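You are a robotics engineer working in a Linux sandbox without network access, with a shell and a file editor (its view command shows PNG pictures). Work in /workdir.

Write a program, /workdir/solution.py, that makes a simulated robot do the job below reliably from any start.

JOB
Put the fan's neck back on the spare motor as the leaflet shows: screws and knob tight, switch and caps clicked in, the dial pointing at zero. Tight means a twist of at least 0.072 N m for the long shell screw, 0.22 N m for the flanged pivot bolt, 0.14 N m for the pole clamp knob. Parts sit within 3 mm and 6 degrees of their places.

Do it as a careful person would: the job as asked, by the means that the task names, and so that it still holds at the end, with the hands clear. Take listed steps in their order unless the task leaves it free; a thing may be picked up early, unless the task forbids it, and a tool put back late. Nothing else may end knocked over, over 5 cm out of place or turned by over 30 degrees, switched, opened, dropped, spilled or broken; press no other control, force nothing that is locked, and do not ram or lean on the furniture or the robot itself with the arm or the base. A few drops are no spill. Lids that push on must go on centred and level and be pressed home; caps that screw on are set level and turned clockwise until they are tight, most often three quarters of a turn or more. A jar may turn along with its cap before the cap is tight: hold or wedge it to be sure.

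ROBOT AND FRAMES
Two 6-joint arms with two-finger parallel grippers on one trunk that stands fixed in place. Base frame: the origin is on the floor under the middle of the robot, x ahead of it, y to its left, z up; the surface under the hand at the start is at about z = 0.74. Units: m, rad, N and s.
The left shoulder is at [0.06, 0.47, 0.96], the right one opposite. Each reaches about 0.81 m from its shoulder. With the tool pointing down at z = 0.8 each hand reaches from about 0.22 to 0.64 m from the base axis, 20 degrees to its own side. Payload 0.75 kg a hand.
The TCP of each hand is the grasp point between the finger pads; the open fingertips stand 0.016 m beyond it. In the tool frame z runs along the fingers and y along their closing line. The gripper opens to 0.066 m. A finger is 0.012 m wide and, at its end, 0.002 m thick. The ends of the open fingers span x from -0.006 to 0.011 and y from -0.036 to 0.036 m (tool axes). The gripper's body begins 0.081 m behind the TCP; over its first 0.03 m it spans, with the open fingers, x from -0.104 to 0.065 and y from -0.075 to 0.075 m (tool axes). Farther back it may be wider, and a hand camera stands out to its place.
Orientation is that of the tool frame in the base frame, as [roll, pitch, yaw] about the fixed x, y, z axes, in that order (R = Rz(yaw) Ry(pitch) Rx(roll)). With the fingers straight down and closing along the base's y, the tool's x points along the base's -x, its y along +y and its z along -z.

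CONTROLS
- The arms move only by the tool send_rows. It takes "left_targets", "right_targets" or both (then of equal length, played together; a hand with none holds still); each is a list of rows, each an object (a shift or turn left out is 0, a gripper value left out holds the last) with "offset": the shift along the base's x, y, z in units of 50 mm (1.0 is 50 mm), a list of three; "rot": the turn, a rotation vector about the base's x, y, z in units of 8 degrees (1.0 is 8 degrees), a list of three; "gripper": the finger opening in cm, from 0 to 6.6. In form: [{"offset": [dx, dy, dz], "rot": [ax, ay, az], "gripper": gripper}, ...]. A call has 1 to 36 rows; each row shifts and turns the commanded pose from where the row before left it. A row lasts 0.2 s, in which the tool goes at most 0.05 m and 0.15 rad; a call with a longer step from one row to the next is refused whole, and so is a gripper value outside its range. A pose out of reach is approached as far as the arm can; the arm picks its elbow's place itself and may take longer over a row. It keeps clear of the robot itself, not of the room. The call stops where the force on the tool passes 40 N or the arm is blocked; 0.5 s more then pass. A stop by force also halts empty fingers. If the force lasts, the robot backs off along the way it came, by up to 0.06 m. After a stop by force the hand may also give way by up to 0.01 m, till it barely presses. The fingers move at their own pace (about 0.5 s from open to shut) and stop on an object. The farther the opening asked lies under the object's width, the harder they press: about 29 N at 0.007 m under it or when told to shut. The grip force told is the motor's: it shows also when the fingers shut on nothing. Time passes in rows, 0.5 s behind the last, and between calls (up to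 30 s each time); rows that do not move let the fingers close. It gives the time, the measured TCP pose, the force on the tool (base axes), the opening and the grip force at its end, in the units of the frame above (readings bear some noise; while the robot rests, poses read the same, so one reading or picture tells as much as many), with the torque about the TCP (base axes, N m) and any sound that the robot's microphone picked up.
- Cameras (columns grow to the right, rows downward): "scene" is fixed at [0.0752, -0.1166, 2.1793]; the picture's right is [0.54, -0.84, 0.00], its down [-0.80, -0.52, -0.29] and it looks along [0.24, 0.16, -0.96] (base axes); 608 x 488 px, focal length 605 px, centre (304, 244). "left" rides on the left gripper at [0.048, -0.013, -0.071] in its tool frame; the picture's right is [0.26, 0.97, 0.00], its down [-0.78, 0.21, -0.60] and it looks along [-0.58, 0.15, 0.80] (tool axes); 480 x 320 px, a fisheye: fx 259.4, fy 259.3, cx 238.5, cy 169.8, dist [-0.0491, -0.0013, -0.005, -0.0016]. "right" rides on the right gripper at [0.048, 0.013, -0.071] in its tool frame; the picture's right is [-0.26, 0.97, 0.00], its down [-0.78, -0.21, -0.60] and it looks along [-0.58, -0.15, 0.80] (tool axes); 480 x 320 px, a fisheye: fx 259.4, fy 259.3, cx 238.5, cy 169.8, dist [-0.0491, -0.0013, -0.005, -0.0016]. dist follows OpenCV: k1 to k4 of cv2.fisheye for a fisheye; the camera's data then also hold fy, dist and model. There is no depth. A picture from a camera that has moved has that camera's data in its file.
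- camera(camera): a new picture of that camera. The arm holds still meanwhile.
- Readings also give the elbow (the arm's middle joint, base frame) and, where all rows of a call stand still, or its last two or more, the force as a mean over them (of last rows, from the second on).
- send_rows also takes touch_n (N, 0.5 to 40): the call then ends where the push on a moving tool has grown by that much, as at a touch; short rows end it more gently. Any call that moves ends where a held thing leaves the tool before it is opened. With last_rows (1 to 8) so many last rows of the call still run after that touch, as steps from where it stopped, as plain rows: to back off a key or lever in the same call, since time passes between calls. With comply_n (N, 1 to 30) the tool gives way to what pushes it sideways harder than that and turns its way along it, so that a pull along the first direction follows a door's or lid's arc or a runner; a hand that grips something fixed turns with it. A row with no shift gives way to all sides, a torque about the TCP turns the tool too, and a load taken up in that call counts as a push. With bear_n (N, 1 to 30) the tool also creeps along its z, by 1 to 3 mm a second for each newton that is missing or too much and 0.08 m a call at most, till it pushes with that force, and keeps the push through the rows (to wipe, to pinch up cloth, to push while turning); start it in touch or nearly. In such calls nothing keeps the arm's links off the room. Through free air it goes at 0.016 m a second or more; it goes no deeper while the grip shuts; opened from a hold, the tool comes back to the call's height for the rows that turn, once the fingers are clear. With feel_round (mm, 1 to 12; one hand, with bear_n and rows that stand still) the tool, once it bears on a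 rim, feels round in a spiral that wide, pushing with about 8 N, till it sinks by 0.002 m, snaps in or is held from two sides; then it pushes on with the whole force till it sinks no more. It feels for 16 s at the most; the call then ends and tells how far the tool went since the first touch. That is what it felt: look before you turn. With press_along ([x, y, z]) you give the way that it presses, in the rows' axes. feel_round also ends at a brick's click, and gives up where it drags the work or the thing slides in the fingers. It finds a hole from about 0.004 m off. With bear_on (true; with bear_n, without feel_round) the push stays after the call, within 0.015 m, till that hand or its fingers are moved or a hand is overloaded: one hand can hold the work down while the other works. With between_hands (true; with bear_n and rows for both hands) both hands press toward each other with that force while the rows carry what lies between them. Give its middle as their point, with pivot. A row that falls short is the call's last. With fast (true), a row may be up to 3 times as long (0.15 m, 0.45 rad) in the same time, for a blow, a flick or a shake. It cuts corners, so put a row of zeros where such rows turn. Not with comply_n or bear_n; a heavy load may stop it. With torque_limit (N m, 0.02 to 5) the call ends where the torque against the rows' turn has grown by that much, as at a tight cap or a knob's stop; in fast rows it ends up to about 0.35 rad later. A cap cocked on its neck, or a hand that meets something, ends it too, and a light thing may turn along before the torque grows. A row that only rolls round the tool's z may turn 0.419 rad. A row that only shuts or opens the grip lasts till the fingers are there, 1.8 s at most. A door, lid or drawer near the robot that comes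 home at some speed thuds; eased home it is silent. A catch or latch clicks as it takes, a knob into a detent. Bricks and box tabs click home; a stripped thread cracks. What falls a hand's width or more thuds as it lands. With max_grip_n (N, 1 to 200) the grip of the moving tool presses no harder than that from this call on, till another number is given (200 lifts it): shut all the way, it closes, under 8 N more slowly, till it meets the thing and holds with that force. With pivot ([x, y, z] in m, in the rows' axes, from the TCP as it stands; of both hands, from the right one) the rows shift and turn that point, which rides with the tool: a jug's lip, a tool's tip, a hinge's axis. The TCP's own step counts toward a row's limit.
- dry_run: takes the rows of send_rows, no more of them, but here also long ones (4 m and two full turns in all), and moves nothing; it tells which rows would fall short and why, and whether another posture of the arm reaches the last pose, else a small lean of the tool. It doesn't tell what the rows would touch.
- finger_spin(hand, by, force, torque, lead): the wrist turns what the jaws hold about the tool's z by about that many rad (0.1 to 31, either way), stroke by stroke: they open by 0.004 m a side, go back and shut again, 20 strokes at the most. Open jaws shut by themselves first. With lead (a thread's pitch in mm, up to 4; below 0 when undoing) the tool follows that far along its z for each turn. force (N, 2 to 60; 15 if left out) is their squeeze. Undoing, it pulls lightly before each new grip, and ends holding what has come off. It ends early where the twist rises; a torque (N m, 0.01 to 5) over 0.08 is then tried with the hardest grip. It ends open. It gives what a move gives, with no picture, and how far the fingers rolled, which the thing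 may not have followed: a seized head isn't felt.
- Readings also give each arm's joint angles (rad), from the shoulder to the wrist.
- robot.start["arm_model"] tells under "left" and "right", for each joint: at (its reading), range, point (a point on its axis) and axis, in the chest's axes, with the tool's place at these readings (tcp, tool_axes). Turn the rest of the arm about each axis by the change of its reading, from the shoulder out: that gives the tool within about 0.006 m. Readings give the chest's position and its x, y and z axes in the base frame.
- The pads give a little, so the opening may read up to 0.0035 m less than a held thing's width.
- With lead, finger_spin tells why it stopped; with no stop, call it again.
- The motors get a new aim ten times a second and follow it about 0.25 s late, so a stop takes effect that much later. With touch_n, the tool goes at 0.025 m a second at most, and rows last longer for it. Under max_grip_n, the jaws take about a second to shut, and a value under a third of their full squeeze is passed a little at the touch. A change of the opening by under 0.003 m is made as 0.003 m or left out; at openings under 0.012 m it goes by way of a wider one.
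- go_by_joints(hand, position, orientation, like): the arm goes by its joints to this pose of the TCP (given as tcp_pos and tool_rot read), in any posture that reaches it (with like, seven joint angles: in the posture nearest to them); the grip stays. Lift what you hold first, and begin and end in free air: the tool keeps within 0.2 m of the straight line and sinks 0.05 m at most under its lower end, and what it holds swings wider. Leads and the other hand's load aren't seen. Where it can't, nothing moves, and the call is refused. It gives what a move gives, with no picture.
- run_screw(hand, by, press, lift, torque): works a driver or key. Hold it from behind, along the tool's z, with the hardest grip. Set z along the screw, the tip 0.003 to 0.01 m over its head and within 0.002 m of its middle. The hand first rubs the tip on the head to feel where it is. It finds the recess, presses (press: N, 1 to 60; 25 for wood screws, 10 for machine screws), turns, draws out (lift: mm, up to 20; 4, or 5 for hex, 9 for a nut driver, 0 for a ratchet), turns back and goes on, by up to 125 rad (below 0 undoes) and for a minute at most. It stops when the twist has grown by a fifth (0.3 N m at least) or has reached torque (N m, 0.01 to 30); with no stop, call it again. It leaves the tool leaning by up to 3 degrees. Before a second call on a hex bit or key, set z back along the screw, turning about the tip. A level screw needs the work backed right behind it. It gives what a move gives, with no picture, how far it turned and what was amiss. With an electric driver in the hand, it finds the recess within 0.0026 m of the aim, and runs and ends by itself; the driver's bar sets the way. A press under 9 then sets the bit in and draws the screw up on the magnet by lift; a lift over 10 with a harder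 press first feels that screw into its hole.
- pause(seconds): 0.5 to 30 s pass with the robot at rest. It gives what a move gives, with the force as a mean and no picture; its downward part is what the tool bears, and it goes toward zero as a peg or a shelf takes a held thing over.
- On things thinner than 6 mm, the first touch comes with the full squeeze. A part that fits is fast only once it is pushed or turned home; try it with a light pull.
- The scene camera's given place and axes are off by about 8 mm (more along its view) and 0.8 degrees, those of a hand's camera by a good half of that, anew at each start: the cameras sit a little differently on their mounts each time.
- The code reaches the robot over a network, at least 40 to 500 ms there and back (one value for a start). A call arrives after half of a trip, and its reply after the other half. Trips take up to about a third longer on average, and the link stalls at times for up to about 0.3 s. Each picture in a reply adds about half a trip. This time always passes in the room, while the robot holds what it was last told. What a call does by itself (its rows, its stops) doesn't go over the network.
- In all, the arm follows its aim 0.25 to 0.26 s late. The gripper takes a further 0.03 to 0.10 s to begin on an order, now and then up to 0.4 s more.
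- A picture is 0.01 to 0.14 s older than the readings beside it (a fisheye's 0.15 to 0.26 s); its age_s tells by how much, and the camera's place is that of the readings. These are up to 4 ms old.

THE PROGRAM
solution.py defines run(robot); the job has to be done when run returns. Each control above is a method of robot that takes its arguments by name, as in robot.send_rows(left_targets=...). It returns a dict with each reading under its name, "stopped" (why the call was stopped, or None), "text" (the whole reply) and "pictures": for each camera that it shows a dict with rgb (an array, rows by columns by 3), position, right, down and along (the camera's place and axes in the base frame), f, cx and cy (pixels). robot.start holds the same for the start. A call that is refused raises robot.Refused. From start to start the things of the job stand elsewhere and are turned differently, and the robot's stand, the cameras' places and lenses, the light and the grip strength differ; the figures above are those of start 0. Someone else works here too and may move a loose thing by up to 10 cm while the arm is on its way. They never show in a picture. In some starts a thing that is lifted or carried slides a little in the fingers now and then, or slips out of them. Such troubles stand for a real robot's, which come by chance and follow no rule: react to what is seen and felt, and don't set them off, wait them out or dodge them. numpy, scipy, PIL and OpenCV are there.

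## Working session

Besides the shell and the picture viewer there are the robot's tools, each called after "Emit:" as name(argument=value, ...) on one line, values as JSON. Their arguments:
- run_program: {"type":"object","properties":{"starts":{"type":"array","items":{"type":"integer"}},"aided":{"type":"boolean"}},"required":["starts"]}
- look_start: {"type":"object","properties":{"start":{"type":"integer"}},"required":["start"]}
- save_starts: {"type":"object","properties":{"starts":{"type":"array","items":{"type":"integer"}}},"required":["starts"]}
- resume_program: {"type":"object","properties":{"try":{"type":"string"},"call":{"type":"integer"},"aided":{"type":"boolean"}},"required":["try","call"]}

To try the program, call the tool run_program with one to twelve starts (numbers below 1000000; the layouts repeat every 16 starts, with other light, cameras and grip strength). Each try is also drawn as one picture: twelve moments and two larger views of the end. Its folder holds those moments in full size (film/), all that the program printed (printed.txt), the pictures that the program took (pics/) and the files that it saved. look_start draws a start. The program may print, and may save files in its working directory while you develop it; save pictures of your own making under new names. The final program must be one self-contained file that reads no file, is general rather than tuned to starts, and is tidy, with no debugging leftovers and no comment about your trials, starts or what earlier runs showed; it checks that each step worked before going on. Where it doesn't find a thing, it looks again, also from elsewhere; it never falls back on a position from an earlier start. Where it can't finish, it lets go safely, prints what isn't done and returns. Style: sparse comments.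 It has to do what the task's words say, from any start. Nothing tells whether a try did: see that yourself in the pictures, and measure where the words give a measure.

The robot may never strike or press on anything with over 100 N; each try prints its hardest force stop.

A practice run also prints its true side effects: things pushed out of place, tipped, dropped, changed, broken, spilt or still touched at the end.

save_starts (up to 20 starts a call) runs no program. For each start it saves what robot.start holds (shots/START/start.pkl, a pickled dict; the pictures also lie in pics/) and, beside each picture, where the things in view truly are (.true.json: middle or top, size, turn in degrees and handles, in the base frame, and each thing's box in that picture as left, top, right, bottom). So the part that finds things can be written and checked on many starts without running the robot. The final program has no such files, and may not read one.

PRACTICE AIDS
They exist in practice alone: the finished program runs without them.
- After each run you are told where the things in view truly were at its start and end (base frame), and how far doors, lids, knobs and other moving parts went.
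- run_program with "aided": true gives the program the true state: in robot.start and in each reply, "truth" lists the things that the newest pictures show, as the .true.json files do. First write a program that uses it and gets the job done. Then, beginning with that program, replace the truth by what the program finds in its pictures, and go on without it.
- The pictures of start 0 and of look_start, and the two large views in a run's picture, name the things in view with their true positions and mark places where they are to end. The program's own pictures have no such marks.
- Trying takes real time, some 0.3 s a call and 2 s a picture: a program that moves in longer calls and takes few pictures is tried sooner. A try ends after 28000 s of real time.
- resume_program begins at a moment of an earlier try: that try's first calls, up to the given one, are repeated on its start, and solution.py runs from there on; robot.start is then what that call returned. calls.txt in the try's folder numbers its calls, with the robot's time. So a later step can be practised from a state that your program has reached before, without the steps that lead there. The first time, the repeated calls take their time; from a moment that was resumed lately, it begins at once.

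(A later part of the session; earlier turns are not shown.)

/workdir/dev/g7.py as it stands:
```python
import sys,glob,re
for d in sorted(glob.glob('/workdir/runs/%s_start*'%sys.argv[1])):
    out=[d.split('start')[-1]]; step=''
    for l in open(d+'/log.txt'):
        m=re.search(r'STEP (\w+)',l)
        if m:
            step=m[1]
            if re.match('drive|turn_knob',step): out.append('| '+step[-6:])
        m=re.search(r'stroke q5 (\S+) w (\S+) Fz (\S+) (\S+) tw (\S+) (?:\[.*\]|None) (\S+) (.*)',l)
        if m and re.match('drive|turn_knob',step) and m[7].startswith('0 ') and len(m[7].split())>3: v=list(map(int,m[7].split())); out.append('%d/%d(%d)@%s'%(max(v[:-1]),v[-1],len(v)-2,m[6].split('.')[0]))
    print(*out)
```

Emit:
run_program(starts=[503,517,518,519,524,527,529,530,531,533,535,547])

```text
start 503: the program ran to its end; ended at 451 s after 191 calls; force stops 0; side effects: none; picture: runs/052_start503/film.png
truly, at the start (base frame, m): toothed tilt ring middle [0.298, 0.03, 0.744], turned -64.0 degrees; lower neck shell middle [0.412, 0.389, 0.757], turned 90.0 degrees; black capacitor middle [0.454, -0.03, 0.755], turned -50.0 degrees; orange terminal block middle [0.441, 0.087, 0.752], turned 76.0 degrees; black pole sleeve middle [0.396, 0.021, 0.756], turned 86.0 degrees; upper neck shell middle [0.439, 0.626, 0.758], turned -145.0 degrees; red fibre washer middle [0.271, -0.096, 0.742], turned -62.0 degrees; rotary speed switch middle [0.518, 0.112, 0.754], turned 90.0 degrees; flanged pivot bolt middle [0.408, 0.101, 0.755], turned -7.0 degrees; grey pivot cap middle [0.361, -0.043, 0.747], turned -80.0 degrees; pointer dial middle [0.458, -0.167, 0.751], turned 1.0 degrees; rubber cord bush middle [0.289, 0.131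, 0.749], turned -165.0 degrees; pole clamp knob middle [0.644, -0.033, 0.753], turned 115.0 degrees; yellow cross screwdriver middle [0.519, -0.125, 0.848], turned 83.0 degrees
truly, at the end (base frame, m): toothed tilt ring middle [0.298, 0.03, 0.744], turned -64.0 degrees; lower neck shell middle [0.412, 0.389, 0.757], turned 90.0 degrees; black capacitor middle [0.454, -0.03, 0.755], turned -50.0 degrees; orange terminal block middle [0.441, 0.087, 0.752], turned 76.0 degrees; black pole sleeve middle [0.396, 0.021, 0.756], turned 86.0 degrees; upper neck shell middle [0.439, 0.626, 0.758], turned -145.0 degrees; red fibre washer middle [0.271, -0.096, 0.742], turned -62.0 degrees; rotary speed switch middle [0.518, 0.112, 0.754], turned 90.0 degrees; long shell screw middle [0.555, 0.058, 0.766], turned -90.0 degrees; long shell screw middle [0.555, 0.03, 0.766], turned -90.0 degrees; flanged pivot bolt middle [0.408, 0.101, 0.755], turned -7.0 degrees; grey pivot cap middle [0.361, -0.043, 0.747], turned -80.0 degrees; pointer dial middle [0.458, -0.167, 0.751], turned 1.0 degrees; rubber cord bush middle [0.289, 0.131, 0.749], turned -165.0 degrees; pole clamp knob middle [0.645, -0.022, 0.75], turned 136.0 degrees; yellow cross screwdriver middle [0.519, -0.125, 0.848], turned 83.0 degrees
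 "solution.py", line 2708, in persist
    raise Trouble(mishaps[-1] if mishaps else f"the {self.parts[key].name} doesn't go into its place")
<run_path>.Trouble: there is no way to take the clamp knob

start 517: the program ran to its end; ended at 2847 s after 1661 calls; force stops 0; side effects: none; picture: runs/052_start517/film.png
truly, at the start (base frame, m): toothed tilt ring middle [0.304, -0.081, 0.744], turned 172.0 degrees; lower neck shell middle [0.396, 0.304, 0.757], turned -92.0 degrees; black capacitor middle [0.427, -0.306, 0.755], turned 100.0 degrees; orange terminal block middle [0.515, 0.048, 0.752], turned 177.0 degrees; black pole sleeve middle [0.31, 0.212, 0.756], turned 105.0 degrees; upper neck shell middle [0.43, 0.453, 0.758], turned 58.0 degrees; red fibre washer middle [0.322, -0.14, 0.747], turned -113.0 degrees; rotary speed switch middle [0.474, -0.047, 0.754], turned 62.0 degrees; flanged pivot bolt middle [0.376, 0.124, 0.757], turned -104.0 degrees; grey pivot cap middle [0.399, -0.101, 0.747], turned -168.0 degrees; pointer dial middle [0.435, -0.234, 0.751], turned -80.0 degrees; rubber cord bush middle [0.483, -0.139, 0.749], turned -112.0 degrees; pole clamp knob middle [0.632, -0.196, 0.753], turned 147.0 degrees; yellow cross screwdriver middle [0.519, -0.225, 0.848], turned 83.0 degrees
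truly, at the end (base frame, m): toothed tilt ring middle [0.509, 0.13, 0.802], turned -127.0 degrees; lower neck shell middle [0.429, 0.13, 0.803], turned -90.0 degrees; upper neck shell middle [0.409, 0.13, 0.834], turned -90.0 degrees; long shell screw middle [0.438, 0.165, 0.827], turned -23.0 degrees; grey pivot cap middle [0.51, 0.13, 0.823], turned -107.0 degrees; pointer dial middle [0.438, 0.13, 0.858], turned -89.0 degrees; rubber cord bush middle [0.467, 0.13, 0.856], turned -50.0 degrees; pole clamp knob middle [0.358, 0.13, 0.85], turned 134.0 degrees; new propeller middle [0.368, -0.616, 0.757], turned -40.0 degrees; yellow cross screwdriver middle [0.519, -0.226, 0.848], turned 81.0 degrees; black guard pin middle [0.391, -0.81, 0.876], turned -90.0 degrees

start 518: the program ran to its end; ended at 2549 s after 1648 calls; force stops 0; side effects: none; picture: runs/052_start518/film.png
truly, at the start (base frame, m): toothed tilt ring middle [0.316, 0.069, 0.744], turned -115.0 degrees; lower neck shell middle [0.373, 0.45, 0.757], turned 99.0 degrees; black capacitor middle [0.268, 0.267, 0.755], turned -115.0 degrees; orange terminal block middle [0.455, -0.203, 0.752], turned 57.0 degrees; black pole sleeve middle [0.525, 0.158, 0.756], turned -43.0 degrees; upper neck shell middle [0.394, 0.613, 0.758], turned -6.0 degrees; red fibre washer middle [0.229, 0.063, 0.742], turned -56.0 degrees; rotary speed switch middle [0.416, 0.143, 0.754], turned -143.0 degrees; flanged pivot bolt middle [0.514, -0.055, 0.747], turned -165.0 degrees; grey pivot cap middle [0.362, -0.182, 0.747], turned 143.0 degrees; pointer dial middle [0.409, 0.031, 0.751], turned -112.0 degrees; rubber cord bush middle [0.297, 0.158, 0.755], turned 26.0 degrees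; pole clamp knob middle [0.443, 0.028, 0.759], turned -131.0 degrees; yellow cross screwdriver middle [0.469, -0.075, 0.848], turned 83.0 degrees; new propeller middle [0.318, -0.466, 0.757], turned -40.0 degrees
truly, at the end (base frame, m): toothed tilt ring middle [0.46, 0.279, 0.802], turned -55.0 degrees; lower neck shell middle [0.38, 0.281, 0.803], turned -91.0 degrees; upper neck shell middle [0.359, 0.28, 0.834], turned -91.0 degrees; long shell screw middle [0.389, 0.315, 0.827], turned -89.0 degrees; grey pivot cap middle [0.46, 0.28, 0.823], turned -142.0 degrees; pointer dial middle [0.388, 0.28, 0.858], turned -91.0 degrees; rubber cord bush middle [0.417, 0.279, 0.856], turned 55.0 degrees; pole clamp knob middle [0.308, 0.281, 0.85], turned -88.0 degrees; black guard pin middle [0.341, -0.66, 0.876], turned -90.0 degrees; new propeller middle [0.318, -0.466, 0.757], turned -40.0 degrees; cracked propeller middle [0.408, -0.779, 0.874], turned -70.0 degrees; small rear guard middle [0.415, -0.77, 0.855], turned -90.0 degrees; small guard nut middle [0.405, -0.77, 0.842], turned -90.0 degrees; black guard pin middle [0.532, -0.77, 0.876], turned -90.0 degrees; leaflet middle [0.656, 0.647, 0.873], turned -102.0 degrees

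start 519: the program ran to its end; ended at 2441 s after 1671 calls; force stops 0; side effects: none; picture: runs/052_start519/film.png
truly, at the start (base frame, m): toothed tilt ring middle [0.298, 0.03, 0.744], turned -64.0 degrees; lower neck shell middle [0.412, 0.389, 0.757], turned 90.0 degrees; black capacitor middle [0.454, -0.03, 0.755], turned -50.0 degrees; orange terminal block middle [0.441, 0.087, 0.752], turned 76.0 degrees; black pole sleeve middle [0.396, 0.021, 0.756], turned 86.0 degrees; upper neck shell middle [0.439, 0.626, 0.758], turned -145.0 degrees; red fibre washer middle [0.271, -0.096, 0.742], turned -62.0 degrees; rotary speed switch middle [0.518, 0.112, 0.754], turned 90.0 degrees; long shell screw middle [0.555, 0.058, 0.766], turned -90.0 degrees; long shell screw middle [0.555, 0.03, 0.766], turned -90.0 degrees; flanged pivot bolt middle [0.408, 0.101, 0.755], turned -7.0 degrees; grey pivot cap middle [0.361, -0.043, 0.747], turned -80.0 degrees; pointer dial middle [0.458, -0.167, 0.751], turned 1.0 degrees; rubber cord bush middle [0.289, 0.131, 0.749], turned -165.0 degrees; pole clamp knob middle [0.644, -0.033, 0.753], turned 115.0 degrees; yellow cross screwdriver middle [0.519, -0.125, 0.848], turned 83.0 degrees
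truly, at the end (base frame, m): toothed tilt ring middle [0.51, 0.23, 0.802], turned -3.0 degrees; lower neck shell middle [0.429, 0.231, 0.803], turned -91.0 degrees; upper neck shell middle [0.409, 0.231, 0.834], turned -91.0 degrees; long shell screw middle [0.438, 0.266, 0.827], turned -90.0 degrees; grey pivot cap middle [0.51, 0.23, 0.823], turned -34.0 degrees; pointer dial middle [0.438, 0.231, 0.858], turned -90.0 degrees; rubber cord bush middle [0.467, 0.229, 0.856], turned -147.0 degrees; pole clamp knob middle [0.358, 0.232, 0.85], turned 175.0 degrees; new propeller middle [0.368, -0.516, 0.757], turned -40.0 degrees; black guard pin middle [0.391, -0.71, 0.876], turned -90.0 degrees; cracked propeller middle [0.458, -0.829, 0.874], turned -70.0 degrees; small rear guard middle [0.465, -0.82, 0.855], turned -90.0 degrees; small guard nut middle [0.455, -0.82, 0.842], turned -90.0 degrees; yellow cross screwdriver middle [0.519, -0.126, 0.848], turned 84.0 degrees

start 524: the program ran to its end; ended at 2732 s after 1785 calls; force stops 0; side effects: none; picture: runs/052_start524/film.png
truly, at the start (base frame, m): toothed tilt ring middle [0.296, -0.024, 0.744], turned 44.0 degrees; lower neck shell middle [0.416, 0.333, 0.757], turned -118.0 degrees; black capacitor middle [0.49, -0.031, 0.755], turned -98.0 degrees; orange terminal block middle [0.303, 0.2, 0.752], turned 54.0 degrees; black pole sleeve middle [0.628, 0.032, 0.756], turned -171.0 degrees; upper neck shell middle [0.361, 0.579, 0.758], turned -83.0 degrees; red fibre washer middle [0.38, -0.013, 0.742], turned -93.0 degrees; rotary speed switch middle [0.498, 0.118, 0.754], turned 153.0 degrees; long shell screw middle [0.555, 0.008, 0.766], turned -90.0 degrees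; long shell screw middle [0.555, -0.02, 0.766], turned -90.0 degrees; flanged pivot bolt middle [0.321, 0.035, 0.749], turned -100.0 degrees; grey pivot cap middle [0.442, -0.158, 0.747], turned -41.0 degrees; pointer dial middle [0.404, -0.072, 0.751], turned -119.0 degrees; rubber cord bush middle [0.403, -0.266, 0.749], turned -106.0 degrees; pole clamp knob middle [0.638, -0.11, 0.753], turned -64.0 degrees; yellow cross screwdriver middle [0.519, -0.175, 0.848], turned 83.0 degrees
truly, at the end (base frame, m): toothed tilt ring middle [0.51, 0.18, 0.802], turned 105.0 degrees; lower neck shell middle [0.429, 0.18, 0.803], turned -90.0 degrees; black pole sleeve middle [0.366, 0.18, 0.816], turned -90.0 degrees; upper neck shell middle [0.409, 0.18, 0.834], turned -91.0 degrees; long shell screw middle [0.438, 0.215, 0.827], turned -111.0 degrees; grey pivot cap middle [0.51, 0.18, 0.823], turned 35.0 degrees; pointer dial middle [0.438, 0.18, 0.858], turned -91.0 degrees; rubber cord bush middle [0.467, 0.179, 0.856], turned -45.0 degrees; pole clamp knob middle [0.358, 0.18, 0.85], turned -1.0 degrees; new propeller middle [0.368, -0.566, 0.757], turned -40.0 degrees; black guard pin middle [0.391, -0.76, 0.876], turned -90.0 degrees; yellow cross screwdriver middle [0.519, -0.176, 0.848], turned 83.0 degrees; leaflet middle [0.656, 0.563, 0.873], turned -88.0 degrees; cracked propeller middle [0.458, -0.879, 0.874], turned -70.0 degrees

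start 527: the program ran to its end; ended at 3466 s after 1790 calls; force stops 1, the hardest at 48 N; side effects: none; picture: runs/052_start527/film.png
truly, at the start (base frame, m): toothed tilt ring middle [0.386, -0.28, 0.744], turned -112.0 degrees; lower neck shell middle [0.445, 0.368, 0.757], turned -53.0 degrees; black capacitor middle [0.381, 0.058, 0.755], turned 163.0 degrees; orange terminal block middle [0.383, -0.027, 0.752], turned 95.0 degrees; black pole sleeve middle [0.26, 0.284, 0.756], turned -175.0 degrees; upper neck shell middle [0.329, 0.558, 0.758], turned 104.0 degrees; red fibre washer middle [0.307, -0.085, 0.742], turned -62.0 degrees; rotary speed switch middle [0.451, 0.046, 0.754], turned -146.0 degrees; long shell screw middle [0.505, 0.008, 0.766], turned -90.0 degrees; long shell screw middle [0.505, -0.02, 0.766], turned -90.0 degrees; flanged pivot bolt middle [0.542, -0.093, 0.747], turned 16.0 degrees; grey pivot cap middle [0.367, -0.108, 0.747], turned 79.0 degrees; pointer dial middle [0.428, -0.107, 0.751], turned -122.0 degrees; rubber cord bush middle [0.29, 0.116, 0.749], turned -1.0 degrees; pole clamp knob middle [0.531, -0.16, 0.753], turned 46.0 degrees; yellow cross screwdriver middle [0.469, -0.175, 0.848], turned 83.0 degrees
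truly, at the end (base frame, m): toothed tilt ring middle [0.459, 0.179, 0.802], turned -67.0 degrees; lower neck shell middle [0.46, 0.254, 0.781], turned 179.0 degrees; upper neck shell middle [0.462, 0.284, 0.803], turned 179.0 degrees; red fibre washer middle [0.468, 0.194, 0.822], turned -136.0 degrees; long shell screw middle [0.496, 0.253, 0.805], turned 173.0 degrees; long shell screw middle [0.426, 0.255, 0.809], turned 136.0 degrees; flanged pivot bolt middle [0.471, 0.196, 0.822], turned 132.0 degrees; grey pivot cap middle [0.384, -0.048, 0.747], turned 80.0 degrees; pointer dial middle [0.428, -0.107, 0.751], turned -122.0 degrees; rubber cord bush middle [0.29, 0.116, 0.749], turned -1.0 degrees; pole clamp knob middle [0.531, -0.16, 0.753], turned 46.0 degrees; leaflet middle [0.724, 0.541, 0.873], turned -85.0 degrees; new propeller middle [0.318, -0.566, 0.757], turned -40.0 degrees; yellow cross screwdriver middle [0.469, -0.176, 0.848], turned 74.0 degrees; cracked propeller middle [0.408, -0.879, 0.874], turned -70.0 degrees; small rear guard middle [0.415, -0.87, 0.855], turned -90.0 degrees
et('mark',s.n)>CFG.get('calls',260): raise SystemExit('limit')
                                                                                             ^^^^^^^^^^^^^^^^^^^^^^^^^
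SystemExit: limit

start 529: the program ran to its end; ended at 1886 s after 1375 calls; force stops 0; side effects: none; picture: runs/052_start529/film.png
truly, at the start (base frame, m): toothed tilt ring middle [0.448, -0.105, 0.744], turned -165.0 degrees; lower neck shell middle [0.401, 0.296, 0.757], turned -85.0 degrees; black capacitor middle [0.558, 0.041, 0.755], turned 132.0 degrees; orange terminal block middle [0.471, 0.212, 0.752], turned 23.0 degrees; black pole sleeve middle [0.307, 0.102, 0.756], turned -17.0 degrees; upper neck shell middle [0.347, 0.461, 0.758], turned 145.0 degrees; red fibre washer middle [0.292, -0.098, 0.742], turned -89.0 degrees; rotary speed switch middle [0.479, -0.04, 0.771], turned -48.0 degrees; long shell screw middle [0.555, -0.042, 0.766], turned -90.0 degrees; flanged pivot bolt middle [0.35, -0.188, 0.747], turned -29.0 degrees; grey pivot cap middle [0.451, -0.181, 0.747], turned 92.0 degrees; pointer dial middle [0.366, -0.121, 0.751], turned -176.0 degrees; rubber cord bush middle [0.457, 0.025, 0.749], turned -122.0 degrees; pole clamp knob middle [0.592, -0.212, 0.753], turned -6.0 degrees; yellow cross screwdriver middle [0.519, -0.225, 0.848], turned 83.0 degrees
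truly, at the end (base frame, m): toothed tilt ring middle [0.51, 0.13, 0.802], turned -67.0 degrees; lower neck shell middle [0.429, 0.131, 0.803], turned -91.0 degrees; black pole sleeve middle [0.364, 0.133, 0.816], turned 89.0 degrees; upper neck shell middle [0.409, 0.131, 0.834], turned -91.0 degrees; long shell screw middle [0.438, 0.166, 0.827], turned -128.0 degrees; grey pivot cap middle [0.51, 0.13, 0.823], turned 151.0 degrees; pointer dial middle [0.438, 0.131, 0.858], turned -92.0 degrees; rubber cord bush middle [0.467, 0.13, 0.856], turned -108.0 degrees; pole clamp knob middle [0.358, 0.132, 0.85], turned -40.0 degrees; new propeller middle [0.368, -0.616, 0.757], turned -40.0 degrees; yellow cross screwdriver middle [0.519, -0.226, 0.848], turned 83.0 degrees; leaflet middle [0.663, 0.468, 0.873], turned -89.0 degrees

start 530: the program ran to its end; ended at 1909 s after 1401 calls; force stops 0; side effects: none; picture: runs/052_start530/film.png
truly, at the start (base frame, m): toothed tilt ring middle [0.543, 0.132, 0.744], turned -62.0 degrees; lower neck shell middle [0.484, 0.416, 0.757], turned -75.0 degrees; black capacitor middle [0.344, -0.026, 0.755], turned -145.0 degrees; orange terminal block middle [0.395, -0.008, 0.752], turned 124.0 degrees; black pole sleeve middle [0.338, 0.413, 0.756], turned 9.0 degrees; upper neck shell middle [0.416, 0.599, 0.758], turned 66.0 degrees; red fibre washer middle [0.347, 0.028, 0.742], turned -106.0 degrees; rotary speed switch middle [0.462, 0.123, 0.754], turned -151.0 degrees; long shell screw middle [0.555, 0.058, 0.766], turned -90.0 degrees; flanged pivot bolt middle [0.506, 0.143, 0.747], turned 95.0 degrees; grey pivot cap middle [0.447, -0.218, 0.747], turned -52.0 degrees;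 pointer dial middle [0.474, -0.053, 0.751], turned -175.0 degrees; rubber cord bush middle [0.27, 0.154, 0.749], turned -150.0 degrees; pole clamp knob middle [0.604, -0.101, 0.753], turned -80.0 degrees; yellow cross screwdriver middle [0.519, -0.125, 0.848], turned 83.0 degrees
truly, at the end (base frame, m): toothed tilt ring middle [0.51, 0.23, 0.802], turned -46.0 degrees; lower neck shell middle [0.429, 0.231, 0.803], turned -91.0 degrees; black pole sleeve middle [0.364, 0.232, 0.816], turned 89.0 degrees; upper neck shell middle [0.409, 0.232, 0.834], turned -91.0 degrees; long shell screw middle [0.439, 0.266, 0.827], turned -91.0 degrees; grey pivot cap middle [0.51, 0.23, 0.823], turned 38.0 degrees; pointer dial middle [0.438, 0.231, 0.858], turned -91.0 degrees; rubber cord bush middle [0.467, 0.232, 0.856], turned -120.0 degrees; pole clamp knob middle [0.358, 0.233, 0.85], turned 0.0 degrees; new propeller middle [0.368, -0.516, 0.757], turned -40.0 degrees; black guard pin middle [0.392, -0.71, 0.876], turned -90.0 degrees; cracked propeller middle [0.459, -0.829, 0.874], turned -70.0 degrees; small rear guard middle [0.465, -0.82, 0.855], turned -90.0 degrees; small guard nut middle [0.455, -0.82, 0.842], turned -90.0 degrees; yellow cross screwdriver middle [0.519, -0.126, 0.848], turned 77.0 degrees

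start 531: the program ran to its end; ended at 1825 s after 1361 calls; force stops 0; side effects: none; picture: runs/052_start531/film.png
truly, at the start (base frame, m): toothed tilt ring middle [0.46, -0.199, 0.744], turned -86.0 degrees; lower neck shell middle [0.344, 0.428, 0.757], turned 116.0 degrees; black capacitor middle [0.279, 0.221, 0.755], turned -24.0 degrees; orange terminal block middle [0.409, 0.213, 0.752], turned -40.0 degrees; black pole sleeve middle [0.391, 0.043, 0.756], turned -176.0 degrees; upper neck shell middle [0.313, 0.626, 0.758], turned 71.0 degrees; red fibre washer middle [0.23, 0.034, 0.742], turned -117.0 degrees; rotary speed switch middle [0.426, 0.125, 0.754], turned 141.0 degrees; long shell screw middle [0.505, 0.108, 0.766], turned -90.0 degrees; long shell screw middle [0.505, 0.08, 0.766], turned -90.0 degrees; flanged pivot bolt middle [0.525, -0.014, 0.747], turned -140.0 degrees; grey pivot cap middle [0.384, -0.057, 0.747], turned -66.0 degrees; pointer dial middle [0.46, 0.033, 0.751], turned -77.0 degrees; rubber cord bush middle [0.297, 0.071, 0.749], turned 103.0 degrees; pole clamp knob middle [0.587, 0.036, 0.753], turned -15.0 degrees; yellow cross screwdriver middle [0.469, -0.075, 0.848], turned 83.0 degrees
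truly, at the end (base frame, m): toothed tilt ring middle [0.46, 0.28, 0.802], turned 3.0 degrees; lower neck shell middle [0.379, 0.28, 0.803], turned -90.0 degrees; black pole sleeve middle [0.315, 0.28, 0.816], turned -90.0 degrees; upper neck shell middle [0.359, 0.28, 0.834], turned -91.0 degrees; long shell screw middle [0.388, 0.245, 0.827], turned -40.0 degrees; grey pivot cap middle [0.46, 0.28, 0.823], turned -8.0 degrees; pointer dial middle [0.388, 0.28, 0.858], turned -92.0 degrees; rubber cord bush middle [0.417, 0.279, 0.856], turned 131.0 degrees; pole clamp knob middle [0.308, 0.281, 0.85], turned -44.0 degrees; new propeller middle [0.318, -0.466, 0.757], turned -40.0 degrees; cracked propeller middle [0.409, -0.779, 0.874], turned -70.0 degrees; small rear guard middle [0.415, -0.77, 0.855], turned -90.0 degrees; leaflet middle [0.613, 0.643, 0.873], turned -92.0 degrees; black guard pin middle [0.532, -0.77, 0.876], turned -90.0 degrees

start 533: the program ran to its end; ended at 2385 s after 1576 calls; force stops 0; side effects: none; picture: runs/052_start533/film.png
truly, at the start (base frame, m): toothed tilt ring middle [0.304, -0.081, 0.744], turned 172.0 degrees; lower neck shell middle [0.396, 0.304, 0.757], turned -92.0 degrees; black capacitor middle [0.427, -0.306, 0.755], turned 100.0 degrees; orange terminal block middle [0.515, 0.048, 0.752], turned 177.0 degrees; black pole sleeve middle [0.31, 0.212, 0.756], turned 105.0 degrees; upper neck shell middle [0.43, 0.453, 0.758], turned 58.0 degrees; red fibre washer middle [0.322, -0.14, 0.747], turned -113.0 degrees; rotary speed switch middle [0.474, -0.047, 0.754], turned 62.0 degrees; flanged pivot bolt middle [0.376, 0.124, 0.757], turned -104.0 degrees; grey pivot cap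 middle [0.399, -0.101, 0.747], turned -168.0 degrees; pointer dial middle [0.435, -0.234, 0.751], turned -80.0 degrees; rubber cord bush middle [0.483, -0.139, 0.749], turned -112.0 degrees; pole clamp knob middle [0.632, -0.196, 0.753], turned 147.0 degrees; yellow cross screwdriver middle [0.519, -0.225, 0.848], turned 83.0 degrees
truly, at the end (base frame, m): toothed tilt ring middle [0.51, 0.13, 0.802], turned -143.0 degrees; lower neck shell middle [0.429, 0.13, 0.803], turned -90.0 degrees; upper neck shell middle [0.409, 0.13, 0.834], turned -90.0 degrees; long shell screw middle [0.438, 0.165, 0.827], turned -152.0 degrees; grey pivot cap middle [0.51, 0.13, 0.823], turned -108.0 degrees; pointer dial middle [0.438, 0.13, 0.858], turned -90.0 degrees; rubber cord bush middle [0.467, 0.13, 0.856], turned -51.0 degrees; pole clamp knob middle [0.358, 0.13, 0.85], turned 136.0 degrees; new propeller middle [0.368, -0.616, 0.757], turned -40.0 degrees; yellow cross screwdriver middle [0.519, -0.226, 0.848], turned 83.0 degrees; black guard pin middle [0.391, -0.81, 0.876], turned -90.0 degrees

start 535: the program ran to its end; ended at 2046 s after 1557 calls; force stops 0; side effects: none; picture: runs/052_start535/film.png
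truly, at the start (base frame, m): toothed tilt ring middle [0.298, 0.03, 0.744], turned -64.0 degrees; lower neck shell middle [0.412, 0.389, 0.757], turned 90.0 degrees; black capacitor middle [0.454, -0.03, 0.755], turned -50.0 degrees; orange terminal block middle [0.441, 0.087, 0.752], turned 76.0 degrees; black pole sleeve middle [0.396, 0.021, 0.756], turned 86.0 degrees; upper neck shell middle [0.439, 0.626, 0.758], turned -145.0 degrees; red fibre washer middle [0.271, -0.096, 0.742], turned -62.0 degrees; rotary speed switch middle [0.518, 0.112, 0.754], turned 90.0 degrees; flanged pivot bolt middle [0.408, 0.101, 0.755], turned -7.0 degrees; grey pivot cap middle [0.361, -0.043, 0.747], turned -80.0 degrees; pointer dial middle [0.458, -0.167, 0.751], turned 1.0 degrees; rubber cord bush middle [0.289, 0.131, 0.749], turned -165.0 degrees; pole clamp knob middle [0.644, -0.033, 0.753], turned 115.0 degrees; yellow cross screwdriver middle [0.519, -0.125, 0.848], turned 83.0 degrees
truly, at the end (base frame, m): toothed tilt ring middle [0.51, 0.23, 0.802], turned -2.0 degrees; lower neck shell middle [0.429, 0.231, 0.803], turned -91.0 degrees; upper neck shell middle [0.409, 0.231, 0.834], turned -91.0 degrees; long shell screw middle [0.438, 0.266, 0.827], turned -75.0 degrees; grey pivot cap middle [0.51, 0.23, 0.823], turned -34.0 degrees; pointer dial middle [0.438, 0.231, 0.858], turned -91.0 degrees; rubber cord bush middle [0.467, 0.231, 0.856], turned -137.0 degrees; pole clamp knob middle [0.358, 0.232, 0.85], turned -135.0 degrees; new propeller middle [0.368, -0.516, 0.757], turned -40.0 degrees; black guard pin middle [0.391, -0.71, 0.876], turned -90.0 degrees; cracked propeller middle [0.458, -0.829, 0.874], turned -70.0 degrees; small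 rear guard middle [0.465, -0.82, 0.855], turned -90.0 degrees; small guard nut middle [0.455, -0.82, 0.842], turned -90.0 degrees; yellow cross screwdriver middle [0.522, -0.123, 0.848], turned 127.0 degrees

start 547: the program ran to its end; ended at 1855 s after 1406 calls; force stops 0; side effects: none; picture: runs/052_start547/film.png
truly, at the start (base frame, m): toothed tilt ring middle [0.46, -0.199, 0.744], turned -86.0 degrees; lower neck shell middle [0.344, 0.428, 0.757], turned 116.0 degrees; black capacitor middle [0.279, 0.221, 0.755], turned -24.0 degrees; orange terminal block middle [0.409, 0.213, 0.752], turned -40.0 degrees; black pole sleeve middle [0.391, 0.043, 0.756], turned -176.0 degrees; upper neck shell middle [0.313, 0.626, 0.758], turned 71.0 degrees; red fibre washer middle [0.23, 0.034, 0.742], turned -117.0 degrees; rotary speed switch middle [0.426, 0.125, 0.754], turned 141.0 degrees; long shell screw middle [0.505, 0.108, 0.766], turned -90.0 degrees; long shell screw middle [0.505, 0.08, 0.766], turned -90.0 degrees; flanged pivot bolt middle [0.525, -0.015, 0.747], turned -140.0 degrees; grey pivot cap middle [0.384, -0.057, 0.747], turned -66.0 degrees; pointer dial middle [0.46, 0.033, 0.751], turned -77.0 degrees; rubber cord bush middle [0.297, 0.071, 0.749], turned 103.0 degrees; pole clamp knob middle [0.587, 0.036, 0.753], turned -15.0 degrees; yellow cross screwdriver middle [0.469, -0.075, 0.848], turned 83.0 degrees
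truly, at the end (base frame, m): toothed tilt ring middle [0.46, 0.279, 0.802], turned 3.0 degrees; lower neck shell middle [0.379, 0.28, 0.803], turned -90.0 degrees; black pole sleeve middle [0.312, 0.279, 0.816], turned -90.0 degrees; upper neck shell middle [0.358, 0.279, 0.834], turned -90.0 degrees; long shell screw middle [0.388, 0.245, 0.827], turned -103.0 degrees; grey pivot cap middle [0.46, 0.28, 0.823], turned -6.0 degrees; pointer dial middle [0.388, 0.28, 0.858], turned -92.0 degrees; rubber cord bush middle [0.416, 0.279, 0.856], turned 131.0 degrees; pole clamp knob middle [0.307, 0.279, 0.85], turned -46.0 degrees; new propeller middle [0.318, -0.466, 0.757], turned -40.0 degrees; cracked propeller middle [0.408, -0.779, 0.874], turned -70.0 degrees; small rear guard middle [0.415, -0.77, 0.855], turned -90.0 degrees; leaflet middle [0.613, 0.643, 0.873], turned -92.0 degrees; black guard pin middle [0.532, -0.77, 0.876], turned -90.0 degrees; black guard pin middle [0.342, -0.88, 0.876], turned -90.0 degrees
```

```bash
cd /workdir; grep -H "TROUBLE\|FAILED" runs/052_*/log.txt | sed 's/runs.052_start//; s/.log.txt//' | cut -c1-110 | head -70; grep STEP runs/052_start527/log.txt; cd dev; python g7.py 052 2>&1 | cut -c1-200
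```

```text
503:73 159s TROUBLE there is no way to take the clamp knob
503:129 294s TROUBLE the right arm was stopped
503:147 348s TROUBLE there is no way to take the clamp knob
503:161 373s TROUBLE there is no way to take the clamp knob
503:176 415s TROUBLE there is no way to take the clamp knob
503:191 450s TROUBLE there is no way to take the clamp knob
517:646 1134s TROUBLE the left shell screw isn't in the fingers
518:1307 1937s TROUBLE the clamp knob isn't where it was
518:1328 1993s TROUBLE the clamp knob isn't where it was
518:1347 2050s TROUBLE the clamp knob isn't where it was
518:1366 2098s TROUBLE the clamp knob isn't where it was
518:1412 2177s TROUBLE the clamp knob doesn't lie as it was set down
519:760 1119s TROUBLE the clamp knob doesn't lie as it was set down
519:807 1192s TROUBLE the clamp knob doesn't lie as it was set down
519:846 1245s TROUBLE the clamp knob doesn't lie as it was set down
519:893 1319s TROUBLE the clamp knob doesn't lie as it was set down
519:931 1374s TROUBLE the clamp knob doesn't lie as it was set down
519:931 1374s TROUBLE the clamp knob doesn't lie as it was set down
519:1041 1546s TROUBLE the pivot bolt doesn't lie as it was set down
524:436 841s TROUBLE the pole sleeve isn't where it was
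527:940 1240s TROUBLE the pivot bolt isn't in its hole
527:1123 1730s TROUBLE the pivot bolt isn't in the fingers
527:1294 2164s TROUBLE the pivot bolt can't be found
527:1457 2571s TROUBLE the pivot bolt can't be found
527:1630 3030s TROUBLE the pivot bolt can't be found
529:362 542s TROUBLE the left arm was stopped
530:143 270s TROUBLE the pivot bolt doesn't lie as it was set down
530:761 1069s TROUBLE the left arm was stopped
533:137 284s TROUBLE the pivot bolt doesn't lie as it was set down
535:740 975s TROUBLE the clamp knob doesn't lie as it was set down
535:783 1035s TROUBLE the clamp knob doesn't lie as it was set down
535:798 1059s TROUBLE the clamp knob isn't where it was
535:813 1079s TROUBLE the clamp knob isn't where it was
535:855 1145s TROUBLE the clamp knob doesn't lie as it was set down
535:1320 1736s TROUBLE the clamp knob isn't where it was
535:1357 1788s TROUBLE the clamp knob doesn't lie as it was set down
547:84 194s TROUBLE the tilt ring isn't where it was
73 129s STEP ring real 156 cpu 42
145 254s STEP lower real 251 cpu 49
174 293s STEP switch real 286 cpu 53
232 354s STEP terminal real 345 cpu 57
272 395s STEP capacitor real 380 cpu 59
316 440s STEP sleeve real 420 cpu 60
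345 474s STEP upper real 452 cpu 61
377 513s STEP screw1 real 497 cpu 63
427 565s STEP turn_screw1 real 554 cpu 66
484 661s STEP screw2 real 659 cpu 66
531 714s STEP turn_screw2 real 719 cpu 70
588 810s STEP drive_screw1 real 847 cpu 70
653 887s STEP drive_screw2 real 953 cpu 73
687 917s STEP washer real 1007 cpu 75
814 1082s STEP bolt real 1221 cpu 90
889 1180s STEP turn_bolt real 1347 cpu 104
1790 3466s STEP end real 3599 cpu 773
503
517 | screw1 26/20(9)@None | screw2 24/24(9)@None | e_bolt 45/41(8)@None | n_knob 13/0(21)@None 14/13(20)@None 52/51(10)@None
518 | screw1 26/22(8)@None | screw2 26/27(8)@None | e_bolt 47/45(11)@None | n_knob 12/-5(20)@None 19/-5(24)@None 41/39(8)@None
519 | screw1 24/25(7)@None | screw2 27/22(10)@None | e_bolt 48/52(7)@None | n_knob 13/3(20)@None 18/0(21)@None 43/43(13)@None
524 | screw1 8/3(7)@None 25/21(11)@None | screw2 9/1(13)@None 9/0(13)@None 7/4(12)@None 9/5(13)@None 11/4(13)@None 27/23(8)@None | e_bolt 41/43(7)@None | n_knob 13/5(21)@None 14/5(21)@None 50/56(7)@No
527 | screw1 29/22(8)@None | screw2 24/21(9)@None
529 | screw1 25/17(11)@None | screw2 24/17(12)@None | e_bolt 48/49(10)@None | n_knob 16/4(22)@None 14/6(22)@None 37/25(5)@None
530 | screw1 30/21(10)@None | screw2 22/18(8)@None | e_bolt 42/44(7)@None | n_knob 13/6(20)@None 16/-1(20)@None 51/44(9)@None
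531 | screw1 23/24(7)@None | screw2 22/22(10)@None | e_bolt 45/42(8)@None | n_knob 15/1(22)@None 13/0(20)@None 44/41(6)@None
533 | screw1 23/24(10)@None | screw2 9/3(5)@None 24/24(9)@None | e_bolt 48/39(9)@None | n_knob 15/5(21)@None 15/6(21)@None 34/35(6)@None
535 | screw1 25/23(16)@None | screw2 21/21(10)@None | e_bolt 44/42(7)@None | n_knob 14/-4(20)@None 12/0(19)@None 51/49(6)@None
547 | screw1 26/17(8)@None | screw2 24/22(9)@None | e_bolt 45/38(11)@None | n_knob 15/6(21)@None 16/-2(23)@None 55/58(8)@None
```

View /workdir/runs/052_start527/film.png

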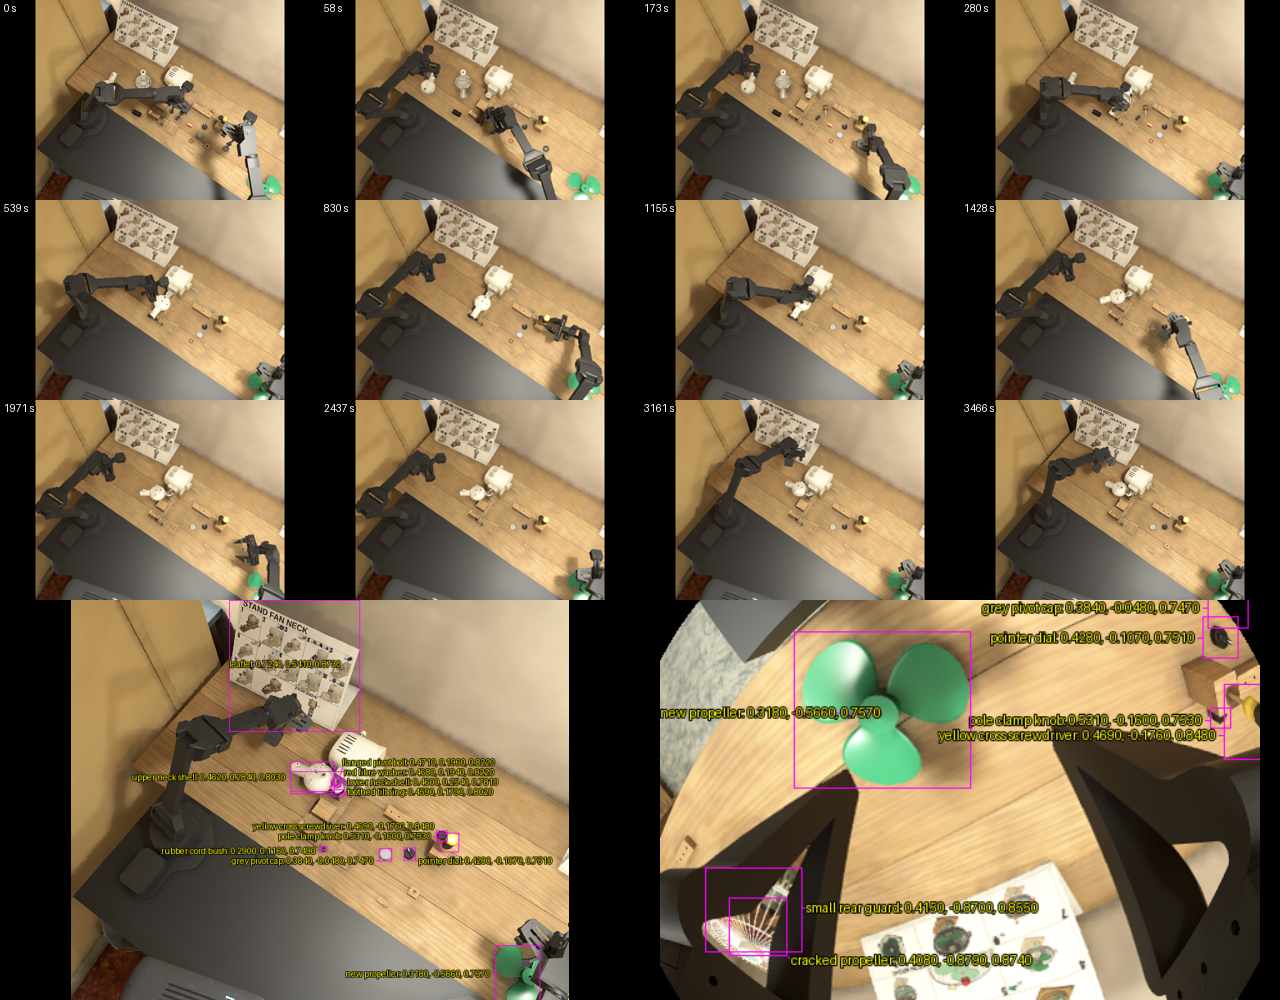

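```bash
cd /workdir; ls; wc -l src/*; W=170 dev/L 052_start527 "STEP washer" "TROUBLE" | head -150
```

```text
cases
dev
pics
runs
shots
solution.py
src
src_031
src_033
src_034
src_035
src_037
src_038
src_040
src_040b
src_041
src_042
src_043
src_044
src_045
src_051
src_052
start0
v
   313 src/a_geom.py
   201 src/b_shapes.py
   195 src/c_vision.py
   374 src/d_arm.py
   174 src/e_parts.py
   205 src/f_room.py
   290 src/g_hands.py
   419 src/h_search.py
   267 src/i_driver.py
   307 src/j_job.py
  2745 total
687 917s STEP washer real 1007 cpu 75
687 917s hampered washer 4.14
687 917s hampered pivot bolt 7.38
687 917s hampered pivot cap 0.47
687 917s hampered clamp knob 1.46
687 917s hampered dial 0.92
690 929s grasp screwdriver n 453 score 0.58 moved -0.1,0.0,-0.1 0.0,0.1,-0.2 
690 929s route pivot bolt 2.61 right via tilt 22 slope -1 w 21 open 28
694 938s refine pivot bolt n 165 score 0.44 moved 0.5,1.0,0.1 0.1,-0.5,-1.4 
698 942s gripped -0.1,0.0,-1.0 rot -0.0,-0.2,0.1 F 5.5,3.8,2.2 w 27.4 z 34.6
705 947s gripped -0.3,0.7,0.2 rot 0.2,-0.1,-0.1 F 6.5,2.9,-4.0 w 27.4 z 31.5
715 956s gripped 0.4,0.0,-0.8 rot 0.6,0.4,-0.5 F -14.6,-8.6,5.4 w 19.2 z 21.8
717 958s grasp pivot bolt n 129 score 0.50 moved 0.0,-0.9,-1.1 -0.1,0.2,0.6 
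730 975s refine pivot bolt n 179 score 0.36 moved -0.1,-0.1,0.0 -1.1,1.1,4.4 
735 986s grasp screwdriver n 455 score 0.60 moved -0.1,0.0,0.1 -0.0,0.0,0.4 
738 992s refine screwdriver n 306 score 0.61 moved -0.7,0.6,-0.6 -0.0,0.2,1.4 
742 996s gripped -0.1,0.4,-0.4 rot 0.2,-0.1,-0.0 F -2.0,-0.7,0.1 w 25.5 z 178.4
745 1000s grasp screwdriver n 361 score 0.63 moved -0.4,0.4,0.0 0.3,0.2,-0.1 
750 1009s grasp screwdriver n 360 score 0.70 moved -0.1,0.1,-0.2 0.0,-0.0,-0.5 
756 1015s gripped 0.5,-0.1,67.1 rot 0.1,-0.1,-0.2 F -3.9,-0.9,2.9 w 25.5 z 183.4
759 1020s inserted 1.4,2.1,49.1 rot 0.7,0.2,-0.5 F -0.1,-0.3,9.3 w 25.5 z 165.2
761 1021s grasp screwdriver n 360 score 0.71 moved -0.0,-0.0,-0.0 -0.5,0.2,-0.5 
768 1027s gripped 1.1,-0.5,66.5 rot -0.0,-0.2,-0.1 F 1.8,-0.4,-0.5 w 25.5 z 182.7
776 1038s inserted 0.3,-1.0,0.4 rot -0.2,0.0,-0.1 F -9.2,-1.6,3.6 w 25.5 z 116.6
779 1042s refine screwdriver n 256 score 0.65 moved -2.1,-1.4,0.6 1.3,-0.9,0.2 
779 1042s route washer 0.61 left direct tilt 7 slope 0 w 27 open 34
784 1053s refine washer n 217 score 0.57 moved -1.3,-0.3,-0.4 0.5,0.3,-0.0 
793 1061s gripped -0.6,-1.1,-1.5 rot -0.0,-0.0,0.2 F -2.8,5.6,5.7 w 26.3 z 16.5
795 1063s grasp washer n 180 score 0.49 moved 0.5,-0.7,0.3 -0.1,-0.4,-0.0 
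798 1067s grasp washer n 179 score 0.56 moved 0.1,-0.0,-0.2 -0.5,0.3,0.0 
809 1077s inserted 0.2,-0.4,0.2 rot 0.2,-0.3,-0.4 F -6.6,3.7,10.6 w 26.3 z 92.7
814 1082s refine washer n 203 score 0.60 moved -0.1,-0.3,-0.0 0.6,-0.0,0.0 
814 1082s refine washer n 203 score 0.57 moved 0.1,-0.5,-0.7 3.2,-2.4,-0.0 
814 1082s STEP bolt real 1221 cpu 90
814 1082s hampered pivot bolt 0.92
814 1082s route pivot bolt 0.14 right via tilt 4 slope -2 w 21 open 28
819 1095s refine pivot bolt n 157 score 0.50 moved 0.2,-0.3,0.0 0.6,-0.3,-2.0 
827 1103s gripped -0.8,0.1,-0.2 rot 0.0,0.4,-0.1 F -5.6,-4.4,2.3 w 19.2 z 22.8
829 1104s grasp pivot bolt n 176 score 0.46 moved 0.0,-0.5,0.4 -3.3,-3.5,0.2 
842 1121s refine pivot bolt n 151 score 0.34 moved -0.6,-1.2,-0.0 0.2,0.2,-0.8 
842 1121s hampered pivot bolt 0.81
842 1121s route pivot bolt 1.16 left direct tilt 34 slope 0 w 21 open 28
847 1139s refine pivot bolt n 153 score 0.39 moved -0.7,1.3,-0.0 0.3,0.2,-1.0 
855 1147s gripped -0.3,1.7,-0.4 rot 0.4,0.3,0.2 F -8.3,12.4,4.2 w 19.2 z 19.1
857 1148s grasp pivot bolt n 147 score 0.36 moved -0.5,-0.3,0.1 -0.4,0.3,0.2 
860 1156s grasp pivot bolt n 146 score 0.37 moved 1.4,-0.6,-0.6 -2.8,0.4,0.0 
869 1164s inserted 1.4,-2.2,23.1 rot -0.3,-0.2,-0.4 F -1.9,-0.1,9.6 w 19.2 z 118.3
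871 1165s grasp pivot bolt n 131 score 0.41 moved -0.4,-0.1,0.1 -0.5,2.0,-0.0 
885 1177s inserted -0.2,0.8,12.6 rot 1.1,-0.0,-0.2 F 1.1,-2.0,5.5 w 19.2 z 107.4
889 1180s refine pivot bolt n 52 score 0.67 moved -0.2,0.9,4.2 -0.3,0.0,-0.0 
889 1180s refine pivot bolt n 53 score 0.68 moved -2.3,1.0,5.5 -0.3,-0.1,-0.0 
889 1180s STEP turn_bolt real 1347 cpu 104
895 1190s stroke q5 -2.74 w 0.0 Fz 8 0.8,-2.2,7.4 tw 0.02 None None
907 1201s stroke q5 -2.74 w 0.0 Fz 4 3.2,-0.5,8.5 tw -0.04 None None
919 1211s stroke q5 -2.75 w 0.0 Fz 5 1.5,-7.1,2.6 tw 0.01 None None
928 1219s stroke q5 -2.75 w 0.0 Fz 8 -2.5,-8.0,4.1 tw 0.01 None None
933 1223s refine pivot bolt n 146 score 0.21 moved -1.7,-0.9,9.2 0.6,-0.9,-0.0 
933 1223s refine pivot bolt n 141 score 0.67 moved -5.2,1.9,3.3 3.4,-3.5,-0.0 
940 1240s refine pivot bolt n 423 score 0.30 moved -3.5,-0.5,10.2 0.1,-1.5,0.0 
940 1240s refine pivot bolt n 419 score 0.50 moved -4.2,0.5,8.1 4.2,-5.3,0.0 
940 1240s TROUBLE the pivot bolt isn't in its hole
```

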